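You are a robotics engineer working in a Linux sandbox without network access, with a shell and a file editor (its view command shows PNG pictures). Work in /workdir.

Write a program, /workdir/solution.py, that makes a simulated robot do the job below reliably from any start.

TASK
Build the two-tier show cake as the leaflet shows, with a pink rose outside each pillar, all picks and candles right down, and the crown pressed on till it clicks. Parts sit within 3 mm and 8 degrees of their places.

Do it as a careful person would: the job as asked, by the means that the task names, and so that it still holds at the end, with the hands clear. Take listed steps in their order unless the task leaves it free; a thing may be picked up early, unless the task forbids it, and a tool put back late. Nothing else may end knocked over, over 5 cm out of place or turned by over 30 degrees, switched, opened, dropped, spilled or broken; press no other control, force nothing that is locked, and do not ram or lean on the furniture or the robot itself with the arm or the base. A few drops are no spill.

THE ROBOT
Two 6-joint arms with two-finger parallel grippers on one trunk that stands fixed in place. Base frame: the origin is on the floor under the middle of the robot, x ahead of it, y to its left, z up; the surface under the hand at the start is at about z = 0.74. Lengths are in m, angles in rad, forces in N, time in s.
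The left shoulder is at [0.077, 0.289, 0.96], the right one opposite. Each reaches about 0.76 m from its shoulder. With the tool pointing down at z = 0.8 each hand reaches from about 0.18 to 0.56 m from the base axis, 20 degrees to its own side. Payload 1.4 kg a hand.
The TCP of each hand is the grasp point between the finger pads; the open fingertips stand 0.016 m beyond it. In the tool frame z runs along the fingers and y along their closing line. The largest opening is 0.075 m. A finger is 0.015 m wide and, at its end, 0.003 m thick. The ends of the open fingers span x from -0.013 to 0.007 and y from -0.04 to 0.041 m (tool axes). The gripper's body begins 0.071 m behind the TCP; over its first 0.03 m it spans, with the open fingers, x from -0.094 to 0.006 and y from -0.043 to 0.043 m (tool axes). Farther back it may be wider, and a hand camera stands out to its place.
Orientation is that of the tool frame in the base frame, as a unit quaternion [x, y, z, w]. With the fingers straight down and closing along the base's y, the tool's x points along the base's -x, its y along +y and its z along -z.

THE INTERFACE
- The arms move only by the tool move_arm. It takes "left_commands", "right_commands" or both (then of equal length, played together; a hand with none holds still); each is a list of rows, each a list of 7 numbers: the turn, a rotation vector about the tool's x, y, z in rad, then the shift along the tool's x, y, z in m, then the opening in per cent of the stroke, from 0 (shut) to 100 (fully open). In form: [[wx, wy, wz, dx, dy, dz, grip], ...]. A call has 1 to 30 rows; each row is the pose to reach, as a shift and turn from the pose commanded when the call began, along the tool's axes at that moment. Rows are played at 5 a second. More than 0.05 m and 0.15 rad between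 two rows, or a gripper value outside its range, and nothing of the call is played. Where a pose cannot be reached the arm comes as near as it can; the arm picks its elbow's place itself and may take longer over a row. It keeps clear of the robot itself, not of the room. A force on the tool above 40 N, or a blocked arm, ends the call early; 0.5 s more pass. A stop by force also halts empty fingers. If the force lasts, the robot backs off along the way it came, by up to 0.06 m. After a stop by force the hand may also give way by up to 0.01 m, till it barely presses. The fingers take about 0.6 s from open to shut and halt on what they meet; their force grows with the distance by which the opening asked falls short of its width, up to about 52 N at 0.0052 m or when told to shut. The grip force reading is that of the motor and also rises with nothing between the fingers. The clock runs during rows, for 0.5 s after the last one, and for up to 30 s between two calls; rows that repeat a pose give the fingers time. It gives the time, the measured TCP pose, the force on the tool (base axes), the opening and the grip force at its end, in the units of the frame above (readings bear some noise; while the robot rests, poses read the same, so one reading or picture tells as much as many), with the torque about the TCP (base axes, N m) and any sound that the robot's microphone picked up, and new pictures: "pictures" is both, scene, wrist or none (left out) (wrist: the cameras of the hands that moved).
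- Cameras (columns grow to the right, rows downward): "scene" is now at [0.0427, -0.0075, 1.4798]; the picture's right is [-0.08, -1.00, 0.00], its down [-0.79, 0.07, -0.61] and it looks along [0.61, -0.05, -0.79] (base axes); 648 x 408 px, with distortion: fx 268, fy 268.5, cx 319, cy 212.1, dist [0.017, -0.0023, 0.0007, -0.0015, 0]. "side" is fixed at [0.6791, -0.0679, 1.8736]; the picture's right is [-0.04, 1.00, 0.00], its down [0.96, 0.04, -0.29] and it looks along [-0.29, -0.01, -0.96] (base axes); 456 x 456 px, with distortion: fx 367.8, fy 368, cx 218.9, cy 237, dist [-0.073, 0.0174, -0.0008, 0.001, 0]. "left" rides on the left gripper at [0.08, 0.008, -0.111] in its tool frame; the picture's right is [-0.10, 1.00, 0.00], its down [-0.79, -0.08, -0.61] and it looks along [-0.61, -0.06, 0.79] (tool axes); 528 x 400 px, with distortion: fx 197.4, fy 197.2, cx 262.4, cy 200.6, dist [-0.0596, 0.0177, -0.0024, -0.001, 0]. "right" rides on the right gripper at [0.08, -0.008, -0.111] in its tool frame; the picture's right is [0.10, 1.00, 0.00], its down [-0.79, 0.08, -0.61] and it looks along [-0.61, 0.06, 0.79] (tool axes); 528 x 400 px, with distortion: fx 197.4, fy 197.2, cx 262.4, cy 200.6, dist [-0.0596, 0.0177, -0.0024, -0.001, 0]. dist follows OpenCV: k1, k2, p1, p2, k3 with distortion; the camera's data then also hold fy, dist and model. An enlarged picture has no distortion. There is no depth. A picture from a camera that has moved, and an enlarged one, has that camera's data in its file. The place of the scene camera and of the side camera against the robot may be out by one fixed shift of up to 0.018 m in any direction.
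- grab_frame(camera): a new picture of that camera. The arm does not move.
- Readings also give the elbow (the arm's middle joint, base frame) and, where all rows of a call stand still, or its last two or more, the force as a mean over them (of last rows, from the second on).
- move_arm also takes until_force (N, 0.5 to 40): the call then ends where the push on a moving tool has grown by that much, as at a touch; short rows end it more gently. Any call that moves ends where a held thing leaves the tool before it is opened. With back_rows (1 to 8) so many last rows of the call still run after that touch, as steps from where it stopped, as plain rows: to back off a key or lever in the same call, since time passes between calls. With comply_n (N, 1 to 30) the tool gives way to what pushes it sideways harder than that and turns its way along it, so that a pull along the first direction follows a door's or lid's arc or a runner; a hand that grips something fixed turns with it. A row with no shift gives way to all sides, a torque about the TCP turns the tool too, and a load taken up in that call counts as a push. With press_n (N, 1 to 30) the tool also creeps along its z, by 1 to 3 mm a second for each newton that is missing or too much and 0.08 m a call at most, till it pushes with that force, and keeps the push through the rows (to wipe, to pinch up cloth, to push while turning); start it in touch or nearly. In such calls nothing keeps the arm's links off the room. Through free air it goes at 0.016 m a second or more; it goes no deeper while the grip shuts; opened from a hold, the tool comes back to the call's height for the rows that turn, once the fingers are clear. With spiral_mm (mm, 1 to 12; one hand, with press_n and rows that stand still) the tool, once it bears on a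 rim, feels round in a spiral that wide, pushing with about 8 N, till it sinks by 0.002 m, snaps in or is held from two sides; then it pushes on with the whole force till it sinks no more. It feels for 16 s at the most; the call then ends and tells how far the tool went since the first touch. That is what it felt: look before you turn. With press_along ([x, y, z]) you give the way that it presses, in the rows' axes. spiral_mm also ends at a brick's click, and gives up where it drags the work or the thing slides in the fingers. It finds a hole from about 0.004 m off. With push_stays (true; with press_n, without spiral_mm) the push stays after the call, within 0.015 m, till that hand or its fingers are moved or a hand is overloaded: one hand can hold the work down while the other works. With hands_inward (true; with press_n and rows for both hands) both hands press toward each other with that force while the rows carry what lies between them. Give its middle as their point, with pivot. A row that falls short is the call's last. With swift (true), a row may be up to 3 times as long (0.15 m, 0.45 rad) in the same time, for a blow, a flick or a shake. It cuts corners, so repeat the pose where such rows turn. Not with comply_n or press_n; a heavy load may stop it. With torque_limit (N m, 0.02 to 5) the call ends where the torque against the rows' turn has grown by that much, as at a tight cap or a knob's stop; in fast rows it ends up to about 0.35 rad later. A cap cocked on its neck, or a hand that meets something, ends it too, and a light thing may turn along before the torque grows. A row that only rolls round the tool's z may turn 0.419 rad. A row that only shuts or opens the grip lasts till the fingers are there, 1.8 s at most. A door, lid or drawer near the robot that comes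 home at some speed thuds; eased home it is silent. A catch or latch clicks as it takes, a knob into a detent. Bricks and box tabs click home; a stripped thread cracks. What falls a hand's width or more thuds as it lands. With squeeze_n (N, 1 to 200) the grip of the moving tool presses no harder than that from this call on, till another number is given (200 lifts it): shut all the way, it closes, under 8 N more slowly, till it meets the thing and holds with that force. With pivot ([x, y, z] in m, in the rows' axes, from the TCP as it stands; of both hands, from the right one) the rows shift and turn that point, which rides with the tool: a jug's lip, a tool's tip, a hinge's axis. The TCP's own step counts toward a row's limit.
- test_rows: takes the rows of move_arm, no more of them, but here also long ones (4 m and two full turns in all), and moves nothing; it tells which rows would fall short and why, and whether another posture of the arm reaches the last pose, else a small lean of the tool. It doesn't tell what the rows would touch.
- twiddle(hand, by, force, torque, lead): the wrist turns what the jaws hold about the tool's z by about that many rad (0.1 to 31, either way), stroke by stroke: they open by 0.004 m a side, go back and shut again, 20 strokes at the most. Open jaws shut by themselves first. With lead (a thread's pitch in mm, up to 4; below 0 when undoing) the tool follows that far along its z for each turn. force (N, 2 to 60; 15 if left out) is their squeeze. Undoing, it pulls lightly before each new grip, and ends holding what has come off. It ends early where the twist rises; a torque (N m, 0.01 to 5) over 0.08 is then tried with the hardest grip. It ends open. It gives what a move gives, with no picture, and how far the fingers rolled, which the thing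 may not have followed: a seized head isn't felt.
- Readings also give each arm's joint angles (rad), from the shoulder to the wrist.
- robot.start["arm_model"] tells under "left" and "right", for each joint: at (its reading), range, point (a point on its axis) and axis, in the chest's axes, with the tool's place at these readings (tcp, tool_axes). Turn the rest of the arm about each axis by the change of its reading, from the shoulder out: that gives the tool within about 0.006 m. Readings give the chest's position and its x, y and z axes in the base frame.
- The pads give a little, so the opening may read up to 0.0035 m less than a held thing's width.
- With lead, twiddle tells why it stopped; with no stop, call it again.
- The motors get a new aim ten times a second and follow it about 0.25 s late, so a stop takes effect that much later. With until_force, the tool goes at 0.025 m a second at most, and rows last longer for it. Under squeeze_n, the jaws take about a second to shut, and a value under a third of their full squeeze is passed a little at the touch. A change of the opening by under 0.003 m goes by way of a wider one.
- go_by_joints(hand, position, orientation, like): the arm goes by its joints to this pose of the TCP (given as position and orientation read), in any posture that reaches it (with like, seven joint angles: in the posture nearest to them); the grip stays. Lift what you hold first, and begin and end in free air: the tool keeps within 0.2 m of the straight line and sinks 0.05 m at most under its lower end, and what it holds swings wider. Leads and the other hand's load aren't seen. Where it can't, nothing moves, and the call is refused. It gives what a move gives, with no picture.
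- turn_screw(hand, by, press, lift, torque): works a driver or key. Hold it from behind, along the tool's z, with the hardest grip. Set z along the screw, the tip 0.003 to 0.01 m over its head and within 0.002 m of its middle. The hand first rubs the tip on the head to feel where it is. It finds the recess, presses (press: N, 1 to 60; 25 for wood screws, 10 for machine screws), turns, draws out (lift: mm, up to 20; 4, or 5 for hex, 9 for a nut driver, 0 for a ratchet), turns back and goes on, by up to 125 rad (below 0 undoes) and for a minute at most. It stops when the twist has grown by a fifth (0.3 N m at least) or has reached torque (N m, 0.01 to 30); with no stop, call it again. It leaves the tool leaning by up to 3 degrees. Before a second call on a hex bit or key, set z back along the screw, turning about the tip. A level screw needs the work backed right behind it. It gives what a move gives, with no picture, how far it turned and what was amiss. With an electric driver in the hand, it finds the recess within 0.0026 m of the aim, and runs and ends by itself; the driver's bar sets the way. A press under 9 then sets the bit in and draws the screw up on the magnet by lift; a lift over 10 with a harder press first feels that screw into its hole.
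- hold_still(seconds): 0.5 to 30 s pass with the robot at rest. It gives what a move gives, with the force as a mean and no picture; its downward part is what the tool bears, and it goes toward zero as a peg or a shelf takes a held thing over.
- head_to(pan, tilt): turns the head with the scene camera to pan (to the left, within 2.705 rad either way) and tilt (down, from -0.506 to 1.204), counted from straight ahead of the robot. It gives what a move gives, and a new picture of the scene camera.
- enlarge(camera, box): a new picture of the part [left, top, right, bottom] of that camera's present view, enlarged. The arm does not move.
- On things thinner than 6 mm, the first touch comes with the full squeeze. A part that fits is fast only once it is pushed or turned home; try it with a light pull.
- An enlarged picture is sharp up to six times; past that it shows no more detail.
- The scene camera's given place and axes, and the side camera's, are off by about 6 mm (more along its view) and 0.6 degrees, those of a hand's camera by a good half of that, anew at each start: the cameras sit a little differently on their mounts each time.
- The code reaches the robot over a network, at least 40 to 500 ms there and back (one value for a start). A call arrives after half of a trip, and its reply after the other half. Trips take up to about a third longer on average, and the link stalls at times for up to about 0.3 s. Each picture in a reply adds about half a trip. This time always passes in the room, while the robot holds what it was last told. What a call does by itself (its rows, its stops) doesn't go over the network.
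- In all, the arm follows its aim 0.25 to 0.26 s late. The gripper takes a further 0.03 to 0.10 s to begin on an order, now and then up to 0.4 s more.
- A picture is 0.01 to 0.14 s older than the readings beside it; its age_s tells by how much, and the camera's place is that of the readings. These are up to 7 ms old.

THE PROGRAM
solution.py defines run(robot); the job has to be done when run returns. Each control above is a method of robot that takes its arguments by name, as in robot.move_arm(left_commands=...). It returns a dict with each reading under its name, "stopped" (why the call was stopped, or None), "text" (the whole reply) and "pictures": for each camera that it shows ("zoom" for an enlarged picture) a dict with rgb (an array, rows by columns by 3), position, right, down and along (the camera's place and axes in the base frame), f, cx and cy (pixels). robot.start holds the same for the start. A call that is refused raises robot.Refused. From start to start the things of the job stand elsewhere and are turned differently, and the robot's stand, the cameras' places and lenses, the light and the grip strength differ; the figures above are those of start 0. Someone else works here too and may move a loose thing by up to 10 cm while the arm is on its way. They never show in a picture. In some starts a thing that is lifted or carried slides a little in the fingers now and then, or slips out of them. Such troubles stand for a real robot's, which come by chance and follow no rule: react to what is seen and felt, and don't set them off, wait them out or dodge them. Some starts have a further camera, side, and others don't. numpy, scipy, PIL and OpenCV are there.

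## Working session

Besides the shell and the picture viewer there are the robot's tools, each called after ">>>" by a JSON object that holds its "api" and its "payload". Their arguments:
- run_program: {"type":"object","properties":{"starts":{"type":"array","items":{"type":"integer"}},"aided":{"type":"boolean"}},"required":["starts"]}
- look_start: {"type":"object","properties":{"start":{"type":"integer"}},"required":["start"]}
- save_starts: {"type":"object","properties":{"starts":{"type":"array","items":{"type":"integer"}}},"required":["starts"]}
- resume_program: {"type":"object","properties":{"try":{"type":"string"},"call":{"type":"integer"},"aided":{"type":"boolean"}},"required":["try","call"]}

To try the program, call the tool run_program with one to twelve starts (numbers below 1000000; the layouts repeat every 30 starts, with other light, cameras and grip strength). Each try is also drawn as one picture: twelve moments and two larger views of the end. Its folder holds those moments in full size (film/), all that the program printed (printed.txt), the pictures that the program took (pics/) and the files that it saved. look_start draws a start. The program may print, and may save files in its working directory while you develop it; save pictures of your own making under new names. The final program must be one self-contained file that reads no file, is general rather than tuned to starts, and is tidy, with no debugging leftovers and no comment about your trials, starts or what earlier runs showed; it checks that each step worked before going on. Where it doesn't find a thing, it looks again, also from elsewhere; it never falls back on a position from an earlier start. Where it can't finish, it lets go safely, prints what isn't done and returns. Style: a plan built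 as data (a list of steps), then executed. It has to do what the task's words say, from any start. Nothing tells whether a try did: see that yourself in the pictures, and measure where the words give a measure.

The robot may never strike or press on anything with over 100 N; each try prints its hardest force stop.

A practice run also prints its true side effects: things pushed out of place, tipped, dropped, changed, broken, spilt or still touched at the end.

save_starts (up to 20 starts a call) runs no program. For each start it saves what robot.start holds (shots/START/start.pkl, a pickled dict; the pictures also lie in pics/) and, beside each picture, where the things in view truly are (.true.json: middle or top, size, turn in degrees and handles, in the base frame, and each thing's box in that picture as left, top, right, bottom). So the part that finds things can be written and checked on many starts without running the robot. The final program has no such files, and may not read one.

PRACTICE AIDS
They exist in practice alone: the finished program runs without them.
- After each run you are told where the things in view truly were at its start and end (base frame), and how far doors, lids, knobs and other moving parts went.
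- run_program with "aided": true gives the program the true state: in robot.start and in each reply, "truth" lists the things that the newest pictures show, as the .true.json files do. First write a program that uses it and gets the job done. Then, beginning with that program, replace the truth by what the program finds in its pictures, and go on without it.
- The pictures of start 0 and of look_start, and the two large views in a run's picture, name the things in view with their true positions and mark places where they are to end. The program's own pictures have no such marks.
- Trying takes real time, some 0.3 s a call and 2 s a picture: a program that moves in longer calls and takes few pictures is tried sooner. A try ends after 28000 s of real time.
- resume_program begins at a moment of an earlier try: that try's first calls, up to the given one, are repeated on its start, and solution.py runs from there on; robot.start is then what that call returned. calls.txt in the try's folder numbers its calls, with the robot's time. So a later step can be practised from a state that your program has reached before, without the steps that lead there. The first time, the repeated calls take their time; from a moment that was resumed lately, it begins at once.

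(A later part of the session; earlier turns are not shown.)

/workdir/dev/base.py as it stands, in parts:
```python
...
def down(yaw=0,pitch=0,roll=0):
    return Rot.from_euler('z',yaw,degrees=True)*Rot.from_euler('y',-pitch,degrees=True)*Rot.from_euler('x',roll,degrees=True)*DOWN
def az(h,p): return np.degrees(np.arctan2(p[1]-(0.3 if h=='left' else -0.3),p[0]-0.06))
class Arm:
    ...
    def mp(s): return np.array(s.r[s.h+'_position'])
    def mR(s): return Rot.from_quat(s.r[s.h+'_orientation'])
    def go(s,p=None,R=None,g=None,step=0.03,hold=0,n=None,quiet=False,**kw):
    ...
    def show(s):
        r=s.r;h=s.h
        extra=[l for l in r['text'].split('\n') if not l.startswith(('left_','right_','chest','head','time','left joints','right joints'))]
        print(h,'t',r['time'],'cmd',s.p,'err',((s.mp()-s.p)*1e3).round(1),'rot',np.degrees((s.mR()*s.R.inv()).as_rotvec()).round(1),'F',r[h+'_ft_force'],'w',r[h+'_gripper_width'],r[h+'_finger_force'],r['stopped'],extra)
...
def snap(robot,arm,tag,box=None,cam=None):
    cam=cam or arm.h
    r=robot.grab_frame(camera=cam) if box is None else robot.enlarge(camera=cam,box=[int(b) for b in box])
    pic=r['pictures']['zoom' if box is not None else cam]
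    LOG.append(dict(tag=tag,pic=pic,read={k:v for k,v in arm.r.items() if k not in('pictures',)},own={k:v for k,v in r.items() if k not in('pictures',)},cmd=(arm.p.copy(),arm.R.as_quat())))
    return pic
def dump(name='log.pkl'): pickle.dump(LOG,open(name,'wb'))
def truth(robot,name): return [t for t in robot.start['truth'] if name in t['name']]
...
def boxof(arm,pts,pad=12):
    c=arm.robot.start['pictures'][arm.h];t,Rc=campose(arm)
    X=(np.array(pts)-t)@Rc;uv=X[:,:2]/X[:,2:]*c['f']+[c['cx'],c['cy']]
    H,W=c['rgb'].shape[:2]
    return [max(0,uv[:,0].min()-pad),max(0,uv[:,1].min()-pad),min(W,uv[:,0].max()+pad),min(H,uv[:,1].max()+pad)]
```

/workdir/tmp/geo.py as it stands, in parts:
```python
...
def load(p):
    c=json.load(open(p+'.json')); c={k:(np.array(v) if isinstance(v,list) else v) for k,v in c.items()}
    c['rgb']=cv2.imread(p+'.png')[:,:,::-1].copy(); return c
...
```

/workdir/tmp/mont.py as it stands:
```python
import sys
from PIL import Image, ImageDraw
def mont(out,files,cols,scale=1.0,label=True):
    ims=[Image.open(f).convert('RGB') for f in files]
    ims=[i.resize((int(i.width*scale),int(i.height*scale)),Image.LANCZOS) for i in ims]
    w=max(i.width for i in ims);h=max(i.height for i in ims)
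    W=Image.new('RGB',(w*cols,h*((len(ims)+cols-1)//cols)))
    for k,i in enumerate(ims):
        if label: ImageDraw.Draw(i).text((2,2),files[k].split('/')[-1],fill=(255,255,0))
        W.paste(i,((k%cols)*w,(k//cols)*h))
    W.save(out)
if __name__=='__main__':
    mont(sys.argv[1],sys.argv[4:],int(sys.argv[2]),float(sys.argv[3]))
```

```bash
cd /workdir; python3 -c "
import pickle
L=pickle.load(open('runs/005_start7/log.pkl','rb'))
for e in L[:14]: print(e['tag'],e['pic']['age_s'],e['read']['time'],e['pic']['position'],e['own']['text'][:200].replace('\n',' | '), e['read']['left_joint angles'])
"; head -32 runs/005_start7/calls.txt | tr '\n' ';'; cat runs/005_start7/pics/*zoom.json | head -c 1500
```

```text
leftcake0 0.042 6.2 [0.4043 0.1141 0.9399] 2.17 times; it has an f, cx and cy of its own [0.515, 0.613, 0.0, 1.429, 0.487, 1.564, 0.0]
leftcake1 0.041 7.6 [0.4368 0.0857 0.9119] 1.56 times; it has an f, cx and cy of its own [0.536, 0.813, 0.0, 1.201, 0.51, 1.569, 0.002]
leftcake2 0.039 9.3 [0.4893 0.0541 0.9201] 0.95 times; it has an f, cx and cy of its own [0.536, 1.203, 0.0, 0.429, 0.857, 1.569, 0.002]
leftcake3 0.027 10.6 [0.4803 0.0587 0.8772] 0.95 times; it has an f, cx and cy of its own [0.538, 0.972, 0.0, 1.045, 0.37, 1.571, 0.002]
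leftcake4 0.05 11.8 [0.503  0.0385 0.8892] 0.95 times; it has an f, cx and cy of its own [0.55, 1.112, 0.0, 0.73, 0.51, 1.571, 0.0]
leftcake5 0.024 13.6 [ 0.4788 -0.0136  0.8841] 0.95 times; it has an f, cx and cy of its own [0.611, 1.232, 0.0, 0.497, 0.693, 1.911, 0.367]
leftcake6 0.032 16.2 [0.5421 0.0788 0.8842] 0.95 times; it has an f, cx and cy of its own [0.487, 1.225, 0.0, 0.513, 0.689, 1.225, -0.365]
leftcake7 0.043 18.0 [0.4472 0.0164 0.909 ] 1.34 times; it has an f, cx and cy of its own [0.649, 1.077, 0.0, 0.723, 0.721, 1.562, -0.007]
leftcake8 0.053 20.1 [0.4851 0.127  0.906 ] 1.73 times; it has an f, cx and cy of its own [0.403, 0.963, 0.0, 0.955, 0.625, 1.574, 0.002]
leftcake9 0.03 21.9 [0.4249 0.0798 0.963 ] 1.95 times; it has an f, cx and cy of its own [0.562, 1.185, 0.0, 0.38, 1.293, 1.576, 0.0]
leftcake10 0.029 23.2 [0.4064 0.0603 0.9562] 2.26 times; it has an f, cx and cy of its own [0.567, 1.227, 0.0, 0.34, 1.367, 1.616, 0.216]
leftcake11 0.037 24.8 [0.4251 0.0919 0.9512] 2.18 times; it has an f, cx and cy of its own [0.583, 1.222, 0.0, 0.382, 1.36, 1.552, -0.164]
leftcake12 0.039 26.4 [0.3989 0.0845 0.9297] 2.20 times; it has an f, cx and cy of its own [0.586, 0.824, 0.0, 1.154, 0.757, 1.557, -0.005]
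leftcake13 0.04 28.1 [0.4316 0.0863 0.9852] 1.78 times; it has an f, cx and cy of its own [0.539, 0.7, 0.0, 1.098, 0.661, 1.56, -0.002]
1 2.0 s move_arm;2 6.2 s move_arm;3 6.3 s enlarge;4 7.6 s move_arm;5 7.7 s enlarge;6 9.3 s move_arm;7 9.4 s enlarge;8 10.6 s move_arm;9 10.7 s enlarge;10 11.8 s move_arm;11 11.9 s enlarge;12 13.6 s move_arm;13 13.7 s enlarge;14 16.2 s move_arm;15 16.3 s enlarge;16 18.0 s move_arm;17 18.1 s enlarge;18 20.1 s move_arm;19 20.2 s enlarge;20 21.9 s move_arm;21 22.0 s enlarge;22 23.2 s move_arm;23 23.3 s enlarge;24 24.8 s move_arm;25 24.9 s enlarge;26 26.4 s move_arm;27 26.5 s enlarge;28 28.1 s move_arm;29 28.2 s enlarge;30 29.5 s move_arm;31 29.6 s enlarge;32 30.8 s move_arm;{"position": [0.4043, 0.1141, 0.9399], "right": [0.5639, 0.8242, 0.0513], "down": [0.2173, -0.208, 0.9537], "along": [0.7967, -0.5267, -0.2964], "f": 429.0, "cx": 301.6, "cy": 446.1, "age_s": 0.042}{"position": [0.4368, 0.0857, 0.9119], "right": [0.5763, 0.8154, 0.055], "down": [0.2088, -0.2121, 0.9547], "along": [0.7901, -0.5387, -0.2925], "f": 308.3, "cx": 282.1, "cy": 334.8, "age_s": 0.041}{"position": [0.4893, 0.0541, 0.9201], "right": [0.5757, 0.8157, 0.0576], "down": [0.1826, -0.1971, 0.9633], "along": [0.797, -0.544, -0.2624], "f": 188.3, "cx": 261.2, "cy": 204.3, "age_s": 0.039}{"position": [0.4803, 0.0587, 0.8772], "right": [0.5701, 0.8189, 0.0668], "down": [0.0901, -0.1432, 0.9856], "along": [0.8167, -0.5558, -0.1554], "f": 187.8, "cx": 261.2, "cy": 198.5, "age_s": 0.027}{"position": [0.503, 0.0385, 0.8892], "right": [0.5778, 0.8132, 0.0698], "down": [0.0612, -0.1286, 0.9898], "along": [0.8138, -0.5676, -0.1242], "f": 187.8, "cx": 261.2, "cy": 198.5, "age_s": 0.05}{"position": [0.4788, -0.0136, 0.8841], "right": [0.1853, 0.9802, 0.0694], "down": [0.1183, -0.0923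, 0.9886], "along": [0.9755, -0.175, -0.1331], "f": 187.8, "cx": 261.2, "cy": 198.5, "age_s": 0.024}{"position": [0.5421, 0.0788, 0.8842], "right": [0.8687, 0.4913, 0.0646], "down": [0.0106, -0.1487, 0.9888], "along": [0.4954, -0.8582, -0.1344], "f": 187.8, "cx": 261.2, "cy": 198.5, "age_s": 0.032}{"position": [0.4472, 0.0164, 0.909], "right": [0.6744, 0.7363, 0.0547], "down": [0.1796, -0.2353, 0.9552], "alon
```

```bash
cd /workdir; cat > dev/e3.py <<'E'
def run(robot):
    L=Arm(robot,'left');R=Arm(robot,'right')
    c=np.array(truth(robot,'lower')[0]['centre']);c[2]=0.806
    R.go([0.22,-0.33,0.98],down())
    for A,sg in((L,1),(R,-1)):
        h=A.h
        p=c+[-.06,.035*sg,.045]
        A.go(p+[0,0,.04],down(az(h,p),15));A.go(p,hold=2)
        snap(robot,A,h+'open',[192,140,332,246])
        A.go(g=40,hold=4);snap(robot,A,h+'g40',[218,150,306,216])
        A.go(g=0,hold=4);snap(robot,A,h+'g0',[218,150,306,216])
        A.go(p+[0,0,.08],g=100)
        if h=='left':
            A.go([0.33,0.27,0.93],down(0,30))
            t=np.array(truth(robot,'pillar')[1]['centre'])
            A.go(t+[-.02,0,.06],down(0,45),hold=2);snap(robot,A,'pil',boxof(A,[t+[0,0,.04],t-[0,0,.02]],10))
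            t=np.array(truth(robot,'yellow')[0]['centre'])
            A.go(t+[-.05,0,.08],down(0,45));A.go(t+[-.03,0,.035],hold=2);snap(robot,A,'rose',boxof(A,[t+[0,0,.03],t-[0,0,.01]],10))
            A.go([0.25,0.47,1.0],down())
    t=np.array(truth(robot,'candle')[1]['centre'])
    R.go(t+[-.04,0,.12],down(0,30));R.go(t+[-.03,0,.04],down(0,45),hold=2);snap(robot,R,'can',boxof(R,[t+[0,0,.035],t-[0,0,.01]],10));snap(robot,R,'canw')
    t=t+[0,-0.09,0]
    R.go(t+[-.04,0,.05],hold=2);snap(robot,R,'crown',boxof(R,[t+[0,0,.035],t-[0,0,.01]],20))
    t=np.array(truth(robot,'upper')[0]['centre'])
    R.go([0.38,-0.33,0.93]);R.go(t+[-.03,0,.065],hold=2);snap(robot,R,'up',boxof(R,[t+[0,0,.06],t+[0,0,.0]],8));snap(robot,R,'upw',boxof(R,[t+[0,0,.06],t-[0.066,0,.05]],8))
    dump()
E
cat dev/base.py dev/e3.py > solution.py
```

```text
(no output)
```

>>> {"api": "run_program", "payload": {"starts": [0], "aided": true}}

```text
start 0: the program ran to its end; ended at 41 s after 34 calls; force stops 0; side effects: none; picture: runs/006_start0/film.png
truly, at the start (base frame, m): lower cake tier middle [0.486, -0.009, 0.773], turned -91.0 degrees; pink sugar rose middle [0.358, 0.32, 0.774], turned -82.0 degrees; yellow sugar rose middle [0.367, 0.262, 0.774], turned -82.0 degrees; yellow sugar rose middle [0.375, 0.205, 0.774], turned -82.0 degrees; pink sugar rose middle [0.416, 0.328, 0.774], turned -82.0 degrees; yellow sugar rose middle [0.424, 0.27, 0.774], turned -82.0 degrees; yellow sugar rose middle [0.432, 0.213, 0.774], turned -82.0 degrees; pink sugar rose middle [0.473, 0.336, 0.774], turned -82.0 degrees; yellow sugar rose middle [0.481, 0.279, 0.774], turned -82.0 degrees; yellow sugar rose middle [0.49, 0.221, 0.774], turned -82.0 degrees; cake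 pillar middle [0.531, 0.344, 0.785], turned -82.0 degrees; cake pillar middle [0.539, 0.287, 0.785], turned -82.0 degrees; cake pillar middle [0.547, 0.229, 0.785], turned -82.0 degrees; upper cake tier middle [0.51, -0.355, 0.804], turned -100.0 degrees; blue cake candle middle [0.364, -0.263, 0.778], turned -100.0 degrees; blue cake candle middle [0.357, -0.307, 0.778], turned -100.0 degrees
truly, at the end (base frame, m): lower cake tier middle [0.486, -0.009, 0.773], turned -91.0 degrees; pink sugar rose middle [0.358, 0.32, 0.774], turned -82.0 degrees; yellow sugar rose middle [0.367, 0.262, 0.774], turned -82.0 degrees; yellow sugar rose middle [0.375, 0.205, 0.774], turned -82.0 degrees; pink sugar rose middle [0.416, 0.328, 0.774], turned -82.0 degrees; yellow sugar rose middle [0.424, 0.27, 0.774], turned -82.0 degrees; yellow sugar rose middle [0.432, 0.213, 0.774], turned -82.0 degrees; pink sugar rose middle [0.473, 0.336, 0.774], turned -82.0 degrees; yellow sugar rose middle [0.481, 0.279, 0.774], turned -82.0 degrees; yellow sugar rose middle [0.49, 0.221, 0.774], turned -82.0 degrees; cake pillar middle [0.531, 0.344, 0.785], turned -82.0 degrees; cake pillar middle [0.539, 0.287, 0.785], turned -82.0 degrees; cake pillar middle [0.547, 0.229, 0.785], turned -82.0 degrees; upper cake tier middle [0.51, -0.355, 0.804], turned -100.0 degrees; blue cake candle middle [0.364, -0.263, 0.778], turned -100.0 degrees; blue cake candle middle [0.357, -0.307, 0.778], turned -100.0 degrees
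1.9 0.6 2.3] rot [-0.  -0.5  0.3] F [0.2, 0.2, 0.6] w 0.0753 0.1 None []
left t 7.4 cmd [0.426 0.026 0.851] err [1.5 1.2 1.5] rot [ 0.1 -0.2  0.3] F [-0.5, 0.7, 0.1] w 0.0306 0.0 None []
left t 9.4 cmd [0.426 0.026 0.851] err [1.4 1.  0.9] rot [ 0.2 -0.3  0.1] F [0.0, -0.9, -0.3] w 0.0 40.1 None []
left t 10.7 cmd [0.426 0.026 0.931] err [ 0.6  1.3 -5.7] rot [0.2 0.3 0.3] F [-0.4, 0.8, -2.1] w 0.0748 0.1 None []
left t 13.2 cmd [0.33 0.27 0.93] err [ 1.1 -0.6 -0.7] rot [ 0.1  0.1 -0.2] F [2.5, -0.3, 0.0] w 0.0748 0.1 None []
left t 15.6 cmd [0.519 0.287 0.845] err [-0.9 -1.5  0.5] rot [-0.2  0.1  0.2] F [-1.5, -0.1, 1.0] w 0.0748 0.2 None []
left t 17.7 cmd [0.317 0.262 0.854] err [ 0.9 -0.7 -0.3] rot [-0.4 -0.  -0. ] F [2.7, -0.3, -0.7] w 0.0748 0.0 None []
left t 18.6 cmd [0.337 0.262 0.809] err [-16.6  -0.2  38.5] rot [-0.4 -0.   0.1] F [-0.6, -0.5, 1.2] w 0.0748 0.1 None ["left hand out of reach, approached as far as the arm can: row 1 (row 1: the arm would meet the robot's body; short by 0.017 m and 0.0 rad)"]
left t 21.1 cmd [0.25 0.47 1.  ] err [ 0.2 -2.5  0.9] rot [ 0.1 -0.3 -0.3] F [-3.7, -1.5, -2.8] w 0.0748 0.0 None []
right t 24.3 cmd [ 0.426 -0.044  0.891] err [-0.4 -0.8  0.7] rot [ 0.4 -0.  -0.4] F [-4.6, -3.8, -0.8] w 0.0749 0.1 None []
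right t 25.7 cmd [ 0.426 -0.044  0.851] err [ 1.1 -0.4  3.2] rot [ 0.3 -0.2 -0.4] F [0.5, -0.4, 0.6] w 0.0749 0.0 None []
right t 27.7 cmd [ 0.426 -0.044  0.851] err [ 0.3 -0.2  2.3] rot [ 0.3 -0.2 -0.1] F [-1.2, 0.3, -0.5] w 0.0308 0.0 None []
right t 29.7 cmd [ 0.426 -0.044  0.851] err [ 0.8 -0.3  1.3] rot [ 0.3 -0.3 -0.1] F [0.7, -0.1, 0.3] w 0.0 40.2 None []
right t 31.1 cmd [ 0.426 -0.044  0.931] err [ 0.6 -1.1 -3.9] rot [-0.1  0.2 -0.1] F [-0.1, -1.5, -1.6] w 0.075 0.1 None []
right t 33.7 cmd [ 0.317 -0.307  0.898] err [0.1 0.  0. ] rot [-0.1  0.2  0.1] F [1.9, 1.5, 0.2] w 0.075 0.1 None []
right t 35.3 cmd [ 0.327 -0.307  0.818] err [ 0.8 -0.7  0.1] rot [-0.1 -0.  -0. ] F [0.4, 0.5, 0.7] w 0.075 0.1 None []
right t 36.6 cmd [ 0.317 -0.397  0.828] err [ 4.9 53.  -6.6] rot [-0.   0.3 -0.3] F [-1.4, 1.0, -0.3] w 0.075 0.1 None ["right hand out of reach, approached as far as the arm can: row 2 (row 2: the arm would meet the robot's body; short by 0.008 m and 0.0 rad)"]
right t 38.4 cmd [ 0.38 -0.33  0.93] err [-1.1  0.4  0.8] rot [-0.  -0.4  0.4] F [-3.5, 1.2, -2.0] w 0.075 0.0 None []
right t 40.2 cmd [ 0.48  -0.355  0.869] err [-1.3  2.1  1.9] rot [-0.1 -0.3 -0.1] F [-1.3, 0.1, 0.0] w 0.075 0.1 None []
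```

```bash
cd /workdir; P=runs/006_start0/pics; python3 tmp/mont.py tmp/a.png 4 0.95 $(ls $P/*.png | tail -n +5)
```

```text
(no output)
```

View /workdir/tmp/a.png

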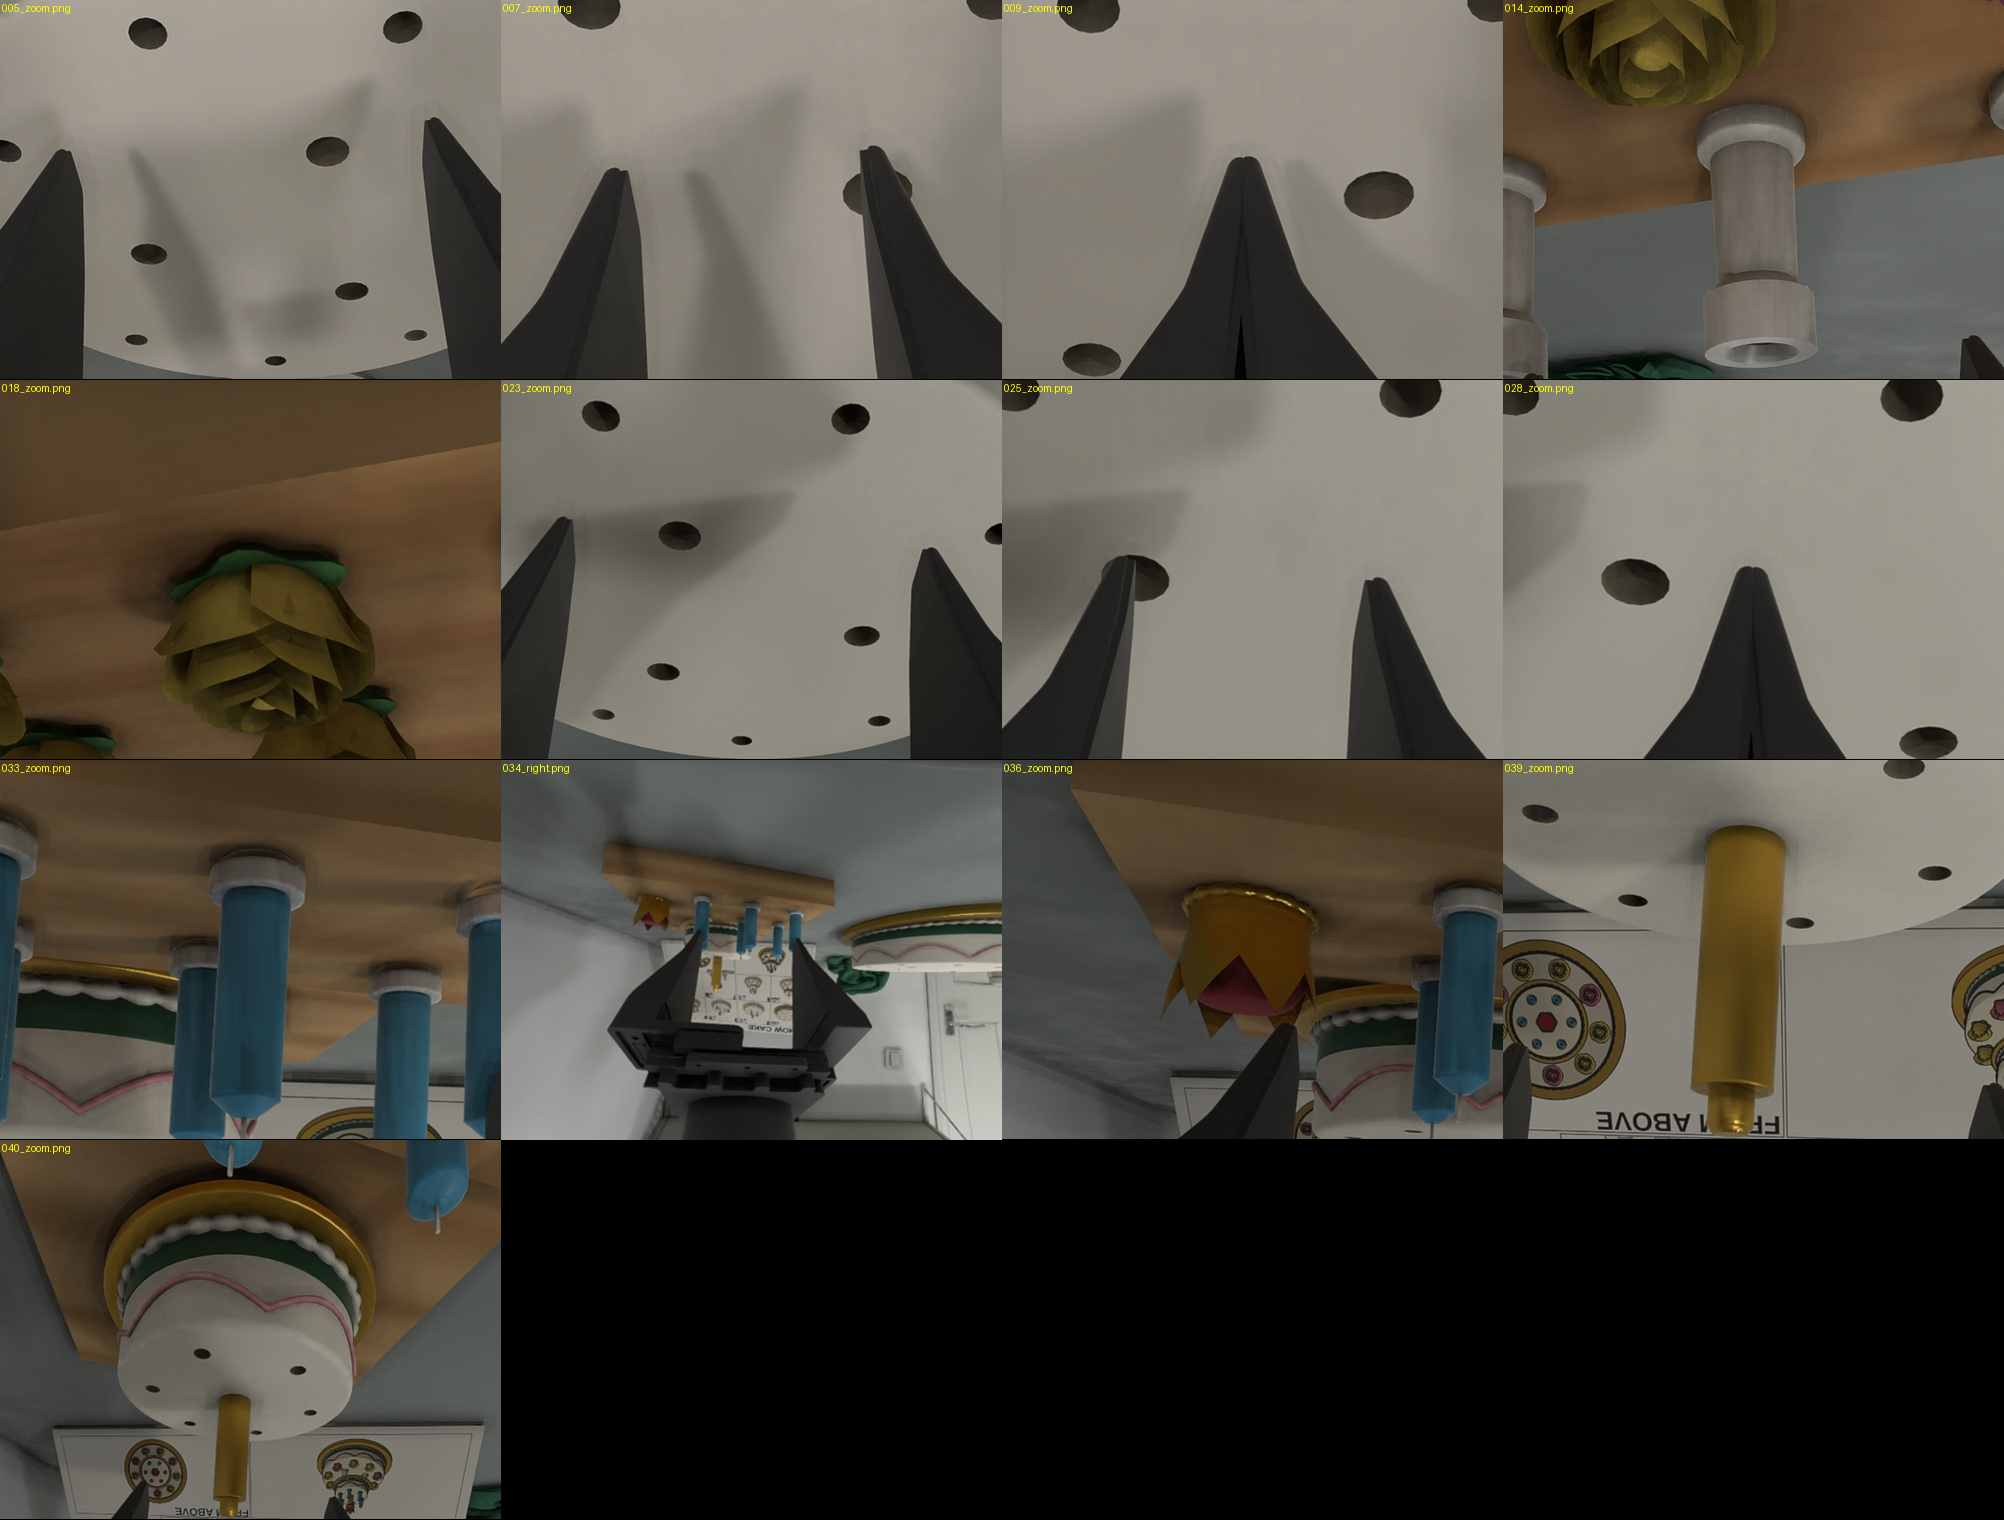

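```bash
cd /workdir; cat > dev/e4.py <<'E'
def run(robot):
    L=Arm(robot,'left');R=Arm(robot,'right')
    R.go([0.22,-0.33,0.98],down(),quiet=True)
    def watch(n=4,t=0.5):
        for i in range(n):
            L.r=robot.hold_still(seconds=t);print('    ',L.r['time'],((L.mp()-L.p)*1e3).round(1),np.degrees((L.mR()*L.R.inv()).as_rotvec()).round(1),L.r['left_ft_force'])
    p=np.array([0.56,-0.02,0.88]);o=down(az('left',p),40)
    L.go(p+[0,0,.05],o);watch(2);L.go(p);watch(3);watch(4,2.0)
    print('down 2mm steps')
    for i in range(4): L.go(L.p+[0,0,-.002])
    print('side 1mm steps')
    for i in range(4): L.go(L.p+[0.0005,0.00085,0])
    for i in range(4): L.go(L.p-[0.0005,0.00085,0])
    print('radial 1mm steps')
    for i in range(4): L.go(L.p+[0.00085,-0.0005,0])
    for i in range(4): L.go(L.p-[0.00085,-0.0005,0])
    watch(2,3)
    print('slow descent')
    L.go(L.p+[0,0,-.025],n=10,until_force=15);watch(2)
    L.go(L.p+[0,0,.025],n=10,until_force=15);watch(2)
    print('dither')
    for amp in (0.008,0.005):
        L.go(p+[0,0,.05]);L.go(p)
        rows=[[0,0,0,*L.R.inv().apply(np.array([.5,.3,-1])*amp*(-0.75)**k*-1),100] for k in range(8)]+[[0,0,0,0,0,0,100]]
        L.r=robot.move_arm(left_commands=rows);L.show();watch(2)
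    print('test rows')
    r=robot.test_rows(left_commands=[[0,0,0,*L.R.inv().apply(np.array([0.33,0.262,0.80])-L.p),100]]);print(r)
    r=robot.test_rows(left_commands=[[0,0,0,0,0,0.01,100],[0,0,0,0,0,0.2,100],[0,0,0,0,0,0.0,100]]);print(r)
    r=robot.test_rows(left_commands=[[0,0,0,0,0,0.01,100]]);print(r)
    print('touch')
    c=np.array([0.486,-0.009,0.83]);L.go(c,down(az('left',c),35),g=0,hold=3);watch(1)
    for uf in (4,8):
        p0=L.p.copy();L.go(L.p+[0,0,-.03],n=10,until_force=uf);print(L.r['text']);watch(2)
        L.go(L.p+[0,0,.015]);watch(2)
    L.go(L.p+[0,0,.05])
E
cat dev/base.py dev/e4.py > solution.py
```

```text
(no output)
```

>>> {"api": "run_program", "payload": {"starts": [0]}}

```text
start 0: the program ran to its end; ended at 87 s after 68 calls; force stops 0; side effects: none; picture: runs/007_start0/film.png
truly, at the start (base frame, m): lower cake tier middle [0.486, -0.009, 0.773], turned -91.0 degrees; pink sugar rose middle [0.358, 0.32, 0.774], turned -82.0 degrees; yellow sugar rose middle [0.367, 0.262, 0.774], turned -82.0 degrees; yellow sugar rose middle [0.375, 0.205, 0.774], turned -82.0 degrees; pink sugar rose middle [0.416, 0.328, 0.774], turned -82.0 degrees; yellow sugar rose middle [0.424, 0.27, 0.774], turned -82.0 degrees; yellow sugar rose middle [0.432, 0.213, 0.774], turned -82.0 degrees; pink sugar rose middle [0.473, 0.336, 0.774], turned -82.0 degrees; yellow sugar rose middle [0.481, 0.279, 0.774], turned -82.0 degrees; yellow sugar rose middle [0.49, 0.221, 0.774], turned -82.0 degrees; cake pillar middle [0.531, 0.344, 0.785], turned -82.0 degrees; cake pillar middle [0.539, 0.287, 0.785], turned -82.0 degrees; cake pillar middle [0.547, 0.229, 0.785], turned -82.0 degrees; upper cake tier middle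 [0.51, -0.355, 0.804], turned -100.0 degrees; blue cake candle middle [0.364, -0.263, 0.778], turned -100.0 degrees; blue cake candle middle [0.357, -0.307, 0.778], turned -100.0 degrees
truly, at the end (base frame, m): lower cake tier middle [0.486, -0.009, 0.773], turned -91.0 degrees; pink sugar rose middle [0.358, 0.32, 0.774], turned -82.0 degrees; yellow sugar rose middle [0.367, 0.262, 0.774], turned -82.0 degrees; yellow sugar rose middle [0.375, 0.205, 0.774], turned -82.0 degrees; pink sugar rose middle [0.416, 0.328, 0.774], turned -82.0 degrees; yellow sugar rose middle [0.424, 0.27, 0.774], turned -82.0 degrees; yellow sugar rose middle [0.432, 0.213, 0.774], turned -82.0 degrees; pink sugar rose middle [0.473, 0.336, 0.774], turned -82.0 degrees; yellow sugar rose middle [0.481, 0.279, 0.774], turned -82.0 degrees; yellow sugar rose middle [0.49, 0.221, 0.774], turned -82.0 degrees; cake pillar middle [0.531, 0.344, 0.785], turned -82.0 degrees; cake pillar middle [0.539, 0.287, 0.785], turned -82.0 degrees; cake pillar middle [0.547, 0.229, 0.785], turned -82.0 degrees; upper cake tier middle [0.51, -0.355, 0.804], turned -100.0 degrees; blue cake candle middle [0.364, -0.263, 0.778], turned -100.0 degrees; blue cake candle middle [0.357, -0.307, 0.778], turned -100.0 degrees
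 [0.0, 1.0, 0.0], [0.0, 0.0, 1.0]]
head pan, tilt: [-0.086, 0.918]
stopped in row 3 (left hand): the force on the tool changed by as much as was asked; the commanded pose now lies on the row's line, as far along as the tool got
     73.5 [-0.2 -0.2 -0.1] [0. 0. 0.] [1.0, 0.1, 1.2]
     74.7 [-0.3 -0.2 -0.1] [0. 0. 0.] [1.2, -0.6, 2.4]
left t 75.5 cmd [ 0.4877 -0.009   0.8446] err [-3.2  2.2 -8.3] rot [0.5 0.7 0.1] F [0.6, 0.3, -0.9] w 0.0 40.2 None []
     76.6 [-2.2  1.4 -6.8] [0.4 0.6 0.1] [0.0, -0.5, -1.0]
     77.7 [-2.2  1.4 -6.7] [0.4 0.6 0.1] [0.0, -1.1, -0.6]
left t 80.4 cmd [ 0.4877 -0.009   0.8146] err [ 0.4  1.1 15.7] rot [ 0.  -0.1  0.1] F [2.1, -1.8, 0.8] w 0.0 40.2 stopped in row 10 (left hand): the force on the tool changed by as much as was asked; the commanded pose now lies on the row's line, as far along as the tool got ["stopped in row 10 (left hand): the force on the tool changed by as much as was asked; the commanded pose now lies on the row's line, as far along as the tool got"]
time: 80.4
left_position: [0.4881, -0.0079, 0.8303]
left_orientation: [0.292, 0.907, -0.091, 0.289]
left_ft_force: [2.1, -1.8, 0.8]
left_moment: [0.01, 0.07, -0.05]
left_gripper_width: 0.0
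left_finger_force: 40.2
left_joint angles: [0.625, 0.726, 0.0, 1.515, 0.284, 1.576, 0.002]
left_elbow: [0.2193, 0.1871, 1.1569]
right_position: [0.2205, -0.3319, 0.9787]
right_orientation: [0.0, 1.0, -0.004, 0.003]
right_ft_force: [-0.7, 1.0, -0.4]
right_moment: [0.01, 0.02, -0.01]
right_gripper_width: 0.0749
right_finger_force: 0.1
right_joint angles: [-0.148, -0.255, 0.0, 2.051, 1.34, 1.578, -0.148]
right_elbow: [0.0146, -0.2929, 1.2141]
left joints allow a turn about the tool's z of: [2.094, -2.094]
chest position: [0.0, 0.0001, 0.96]
chest axes: [[1.0, 0.0, 0.0], [0.0, 1.0, 0.0], [0.0, 0.0, 1.0]]
head pan, tilt: [-0.086, 0.918]
stopped in row 10 (left hand): the force on the tool changed by as much as was asked; the commanded pose now lies on the row's line, as far along as the tool got
     81.5 [-0.1 -0.1 -0.3] [-0.1 -0.1 -0. ] [3.9, -3.9, -0.2]
     82.6 [-1.1 -1.1 -0.9] [-0.1  0.  -0. ] [0.8, 0.1, 1.8]
left t 83.4 cmd [ 0.4881 -0.0079  0.8453] err [-3.4  0.2 -9.3] rot [ 0.4  0.6 -0.1] F [-0.1, 0.2, -2.3] w 0.0 40.2 None []
     84.5 [-3.2  0.4 -9.6] [ 0.4  0.6 -0.1] [-0.4, 0.0, -1.6]
     85.6 [-3.2  0.4 -9.5] [ 0.4  0.6 -0.1] [-0.1, -0.6, -1.5]
left t 86.6 cmd [ 0.4881 -0.0079  0.8953] err [-1.7 -0.2 -7.5] rot [ 0.1  0.5 -0.2] F [-0.9, 1.2, -1.4] w 0.0 40.5 None []
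```

```bash
cd /workdir; cut -c1-600 runs/007_start0/printed.txt | grep -v "^right_\|^chest\|^head"
```

```text
left t 4.8 cmd [ 0.56 -0.02  0.93] err [-1.4 -0.6  2.5] rot [ 0.2 -0.2  0.1] F [-5.5, 3.2, -1.3] w 0.0753 0.1 None []
     5.9 [-0.9  0.   2.5] [ 0.1 -0.2  0.3] [-1.3, 1.0, 0.0]
     7.0 [-0.9  0.   2.5] [ 0.1 -0.2  0.3] [-2.3, -0.2, -0.2]
left t 8.0 cmd [ 0.56 -0.02  0.88] err [ 0.8 -1.   4.5] rot [-0.1 -0.5  0.3] F [0.5, -0.9, 1.7] w 0.0753 0.1 None []
     9.1 [ 0.8 -0.8  4.8] [-0.1 -0.5  0.3] [-0.5, 0.4, 0.8]
     10.2 [ 0.8 -0.8  4.8] [-0.1 -0.5  0.3] [1.2, 1.2, 0.9]
     11.3 [ 0.8 -0.8  4.7] [-0.1 -0.5  0.3] [0.0, 0.2, 0.6]
     13.9 [ 0.8 -0.7  4.6] [-0.1 -0.5  0.3] [0.5, -0.7, 0.2]
     16.5 [ 0.8 -0.6  4.4] [-0.1 -0.5  0.3] [-0.4, 0.8, 0.1]
     19.1 [ 0.8 -0.5  4.3] [-0.1 -0.4  0.2] [0.3, -0.6, 0.4]
     21.7 [ 0.8 -0.5  4.1] [-0.1 -0.4  0.2] [-0.4, -0.7, 0.3]
down 2mm steps
left t 22.6 cmd [ 0.56  -0.02   0.878] err [ 0.5 -0.5  4.5] rot [-0.1 -0.4  0.2] F [1.9, -2.0, 1.0] w 0.0753 0.1 None []
left t 23.4 cmd [ 0.56  -0.02   0.876] err [-0.1 -0.6  3.7] rot [-0.1 -0.4  0.2] F [-1.5, 1.4, -0.4] w 0.0753 0.1 None []
left t 24.2 cmd [ 0.56  -0.02   0.874] err [ 0.7 -0.9  5.8] rot [-0.1 -0.5  0.3] F [0.3, -0.3, 0.6] w 0.0753 0.1 None []
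left t 25.0 cmd [ 0.56  -0.02   0.872] err [ 0.1 -0.4  3.9] rot [-0.1 -0.3  0.2] F [-1.6, 1.2, 0.4] w 0.0753 0.0 None []
side 1mm steps
left t 25.8 cmd [ 0.5605 -0.0192  0.872 ] err [ 0.1 -0.3  4.2] rot [-0.1 -0.3  0.2] F [-2.0, 0.6, 0.1] w 0.0753 0.1 None []
left t 26.6 cmd [ 0.561  -0.0183  0.872 ] err [-0.1 -0.7  4.2] rot [-0.1 -0.3  0.2] F [-0.8, -1.0, 0.6] w 0.0753 0.0 None []
left t 27.4 cmd [ 0.5615 -0.0175  0.872 ] err [-0.7 -1.3  4.1] rot [ 0.  -0.4  0.3] F [-0.6, 0.3, 0.2] w 0.0753 0.1 None []
left t 28.2 cmd [ 0.562  -0.0166  0.872 ] err [-0.4 -1.   4.1] rot [ 0.  -0.5  0.3] F [-0.1, 0.3, 0.1] w 0.0753 0.2 None []
left t 29.0 cmd [ 0.5615 -0.0175  0.872 ] err [-0.1 -0.3  4. ] rot [ 0.  -0.5  0.3] F [-1.7, 0.6, 1.2] w 0.0753 0.0 None []
left t 29.9 cmd [ 0.561  -0.0183  0.872 ] err [-0.1 -0.6  4. ] rot [-0.  -0.4  0.1] F [-0.5, -0.3, -0.5] w 0.0753 0.1 None []
left t 30.7 cmd [ 0.5605 -0.0192  0.872 ] err [ 0.2 -0.2  4. ] rot [-0.  -0.4  0.1] F [0.3, -0.1, -0.4] w 0.0753 0.2 None []
left t 31.5 cmd [ 0.56  -0.02   0.872] err [0.7 0.3 3.9] rot [-0.  -0.4  0.1] F [0.5, 0.2, 0.7] w 0.0753 0.0 None []
radial 1mm steps
left t 32.3 cmd [ 0.5609 -0.0205  0.872 ] err [0.  0.9 3.6] rot [-0.  -0.3  0.1] F [-3.9, 3.6, 0.2] w 0.0753 0.0 None []
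left t 33.1 cmd [ 0.5617 -0.021   0.872 ] err [ 0.5 -0.2  3.8] rot [-0.1 -0.6  0.1] F [-0.9, 2.0, 0.1] w 0.0753 0.1 None []
left t 33.9 cmd [ 0.5626 -0.0215  0.872 ] err [0.5 0.  3.8] rot [-0.1 -0.6  0.1] F [-1.3, 0.2, -0.7] w 0.0753 0.1 None []
left t 34.7 cmd [ 0.5634 -0.022   0.872 ] err [0.8 0.2 3.6] rot [-0.1 -0.6  0.1] F [-2.4, 1.2, 0.1] w 0.0753 0.0 None []
left t 35.5 cmd [ 0.5626 -0.0215  0.872 ] err [ 0.9 -0.1  2.9] rot [-0.  -0.4  0.1] F [1.5, -0.4, -0.3] w 0.0753 0.1 None []
left t 36.3 cmd [ 0.5617 -0.021   0.872 ] err [0.5 0.4 0.4] rot [ 0.2 -0.2  0.1] F [0.8, -0.3, -0.1] w 0.0753 0.0 None []
left t 37.1 cmd [ 0.5609 -0.0205  0.872 ] err [ 0.2 -0.2 -1.1] rot [ 0.2 -0.1  0.1] F [5.1, -2.1, 0.6] w 0.0753 0.0 None []
left t 38.0 cmd [ 0.56  -0.02   0.872] err [-0.3  0.6 -3.4] rot [0.4 0.2 0.1] F [3.6, -2.6, 0.2] w 0.0753 0.1 None []
     41.6 [-0.5  0.8 -4.6] [0.4 0.3 0.1] [2.3, -1.6, 0.0]
     45.2 [-0.6  0.8 -4.5] [0.4 0.3 0.1] [1.4, -0.8, -0.7]
slow descent
left t 47.8 cmd [ 0.56  -0.02   0.847] err [ 0.5 -0.2  4.9] rot [-0.1 -0.5  0.2] F [0.2, 0.7, 1.0] w 0.0753 0.1 None []
     48.9 [ 0.4 -0.2  4.9] [-0.1 -0.5  0.2] [0.8, -0.2, 0.4]
     50.0 [ 0.4 -0.2  4.9] [-0.  -0.4  0.1] [-0.2, 0.6, 0.6]
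left t 52.6 cmd [ 0.56  -0.02   0.872] err [-0.5  0.8 -6.1] rot [0.4 0.2 0.1] F [-1.3, 2.0, -0.6] w 0.0753 0.0 None []
     53.7 [-0.5  0.8 -5.9] [0.4 0.2 0.1] [0.5, 0.1, -0.3]
     54.8 [-0.4  0.8 -5.8] [0.4 0.2 0.1] [0.3, -0.6, 0.0]
dither
left t 55.8 cmd [ 0.56 -0.02  0.93] err [-0.2  1.1 -6.6] rot [0.4 0.3 0.1] F [-3.7, 1.9, -1.3] w 0.0753 0.1 None []
left t 56.8 cmd [ 0.56 -0.02  0.88] err [ 1.5 -1.4  7.3] rot [-0.3 -0.8  0.1] F [3.8, -3.3, 0.9] w 0.0753 0.0 None []
left t 59.2 cmd [ 0.56 -0.02  0.88] err [-0.1 -0.4  1.3] rot [-0.  -0.1  0.1] F [2.7, -2.4, -0.4] w 0.0753 0.0 None []
     60.3 [ 0.  -0.2  0.8] [-0.  -0.1  0.1] [-1.5, 0.7, -0.8]
     61.4 [ 0.  -0.2  0.8] [-0.  -0.1  0.1] [-0.8, -0.3, -0.2]
left t 62.4 cmd [ 0.56 -0.02  0.93] err [-1.1 -0.2 -7.2] rot [0.3 0.5 0. ] F [-3.0, 1.7, -0.9] w 0.0753 0.0 None []
left t 63.4 cmd [ 0.56 -0.02  0.88] err [-0.5 -1.9  3.8] rot [-0.2 -0.4 -0.1] F [6.6, -3.8, 0.2] w 0.0753 0.0 None []
left t 65.8 cmd [ 0.56 -0.02  0.88] err [-0.5 -0.4  0.8] rot [-0.  -0.1  0. ] F [-0.5, 0.3, 0.2] w 0.0753 0.1 None []
     67.0 [-0.5 -0.4  0.8] [-0.  -0.1  0. ] [-1.4, 0.5, -1.4]
     68.0 [-0.5 -0.4  0.8] [-0.  -0.1  0. ] [-1.6, 0.7, -0.5]
test rows
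{'stopped': None, 'text': 'every row is in reach', 'every row is in reach': '', 'pictures': {}}
{'stopped': None, 'text': 'left hand would fall short: row 2, 3 (row 2: the arm is stretched; short by 0.106 m and 0.0 rad; another posture of the arm reaches the last pose)', 'left hand would fall short': 'row 2, 3 (row 2: the arm is stretched; short by 0.106 m and 0.0 rad; another posture of the arm reaches the last pose)', 'pictures': {}}
{'stopped': None, 'text': 'every row is in reach', 'every row is in reach': '', 'pictures': {}}
touch
left t 70.2 cmd [ 0.486 -0.009  0.83 ] err [ 1.9 -0.5 -0.1] rot [-0.1 -0.3  0.2] F [1.5, -1.6, -0.2] w 0.0 40.3 None []
     71.3 [ 1.9 -0.5 -0.1] [-0.1 -0.3  0.2] [0.5, -0.8, 0.1]
left t 72.5 cmd [ 0.486 -0.009  0.8  ] err [ 1.7  0.  29.6] rot [-0.  -0.2  0.2] F [-0.4, 0.8, 1.4] w 0.0 40.1 stopped in row 3 (left hand): the force on the tool changed by as much as was asked; the commanded pose now lies on the row's line, as far along as the tool got ["stopped in row 3 (left hand): the force on the tool changed by as much as was asked; the commanded pose now lies on the row's line, as far along as the tool got"]
time: 72.5
left_position: [0.4877, -0.009, 0.8296]
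left_orientation: [0.293, 0.907, -0.092, 0.288]
left_ft_force: [-0.4, 0.8, 1.4]
left_moment: [0.02, -0.03, -0.02]
left_gripper_width: 0.0
left_finger_force: 40.1
left_joint angles: [0.627, 0.73, 0.0, 1.511, 0.286, 1.574, 0.002]
left_elbow: [0.2184, 0.1845, 1.1583]
left joints allow a turn about the tool's z of: [2.094, -2.094]
stopped in row 3 (left hand): the force on the tool changed by as much as was asked; the commanded pose now lies on the row's line, as far along as the tool got
     73.5 [-0.2 -0.2 -0.1] [0. 0. 0.] [1.0, 0.1, 1.2]
     74.7 [-0.3 -0.2 -0.1] [0. 0. 0.] [1.2, -0.6, 2.4]
left t 75.5 cmd [ 0.4877 -0.009   0.8446] err [-3.2  2.2 -8.3] rot [0.5 0.7 0.1] F [0.6, 0.3, -0.9] w 0.0 40.2 None []
     76.6 [-2.2  1.4 -6.8] [0.4 0.6 0.1] [0.0, -0.5, -1.0]
     77.7 [-2.2  1.4 -6.7] [0.4 0.6 0.1] [0.0, -1.1, -0.6]
left t 80.4 cmd [ 0.4877 -0.009   0.8146] err [ 0.4  1.1 15.7] rot [ 0.  -0.1  0.1] F [2.1, -1.8, 0.8] w 0.0 40.2 stopped in row 10 (left hand): the force on the tool changed by as much as was asked; the commanded pose now lies on the row's line, as far along as the tool got ["stopped in row 10 (left hand): the force on the tool changed by as much as was asked; the commanded pose now lies on the row's line, as far along as the tool got"]
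time: 80.4
left_position: [0.4881, -0.0079, 0.8303]
left_orientation: [0.292, 0.907, -0.091, 0.289]
left_ft_force: [2.1, -1.8, 0.8]
left_moment: [0.01, 0.07, -0.05]
left_gripper_width: 0.0
left_finger_force: 40.2
left_joint angles: [0.625, 0.726, 0.0, 1.515, 0.284, 1.576, 0.002]
left_elbow: [0.2193, 0.1871, 1.1569]
left joints allow a turn about the tool's z of: [2.094, -2.094]
stopped in row 10 (left hand): the force on the tool changed by as much as was asked; the commanded pose now lies on the row's line, as far along as the tool got
     81.5 [-0.1 -0.1 -0.3] [-0.1 -0.1 -0. ] [3.9, -3.9, -0.2]
     82.6 [-1.1 -1.1 -0.9] [-0.1  0.  -0. ] [0.8, 0.1, 1.8]
left t 83.4 cmd [ 0.4881 -0.0079  0.8453] err [-3.4  0.2 -9.3] rot [ 0.4  0.6 -0.1] F [-0.1, 0.2, -2.3] w 0.0 40.2 None []
     84.5 [-3.2  0.4 -9.6] [ 0.4  0.6 -0.1] [-0.4, 0.0, -1.6]
     85.6 [-3.2  0.4 -9.5] [ 0.4  0.6 -0.1] [-0.1, -0.6, -1.5]
left t 86.6 cmd [ 0.4881 -0.0079  0.8953] err [-1.7 -0.2 -7.5] rot [ 0.1  0.5 -0.2] F [-0.9, 1.2, -1.4] w 0.0 40.5 None []
```

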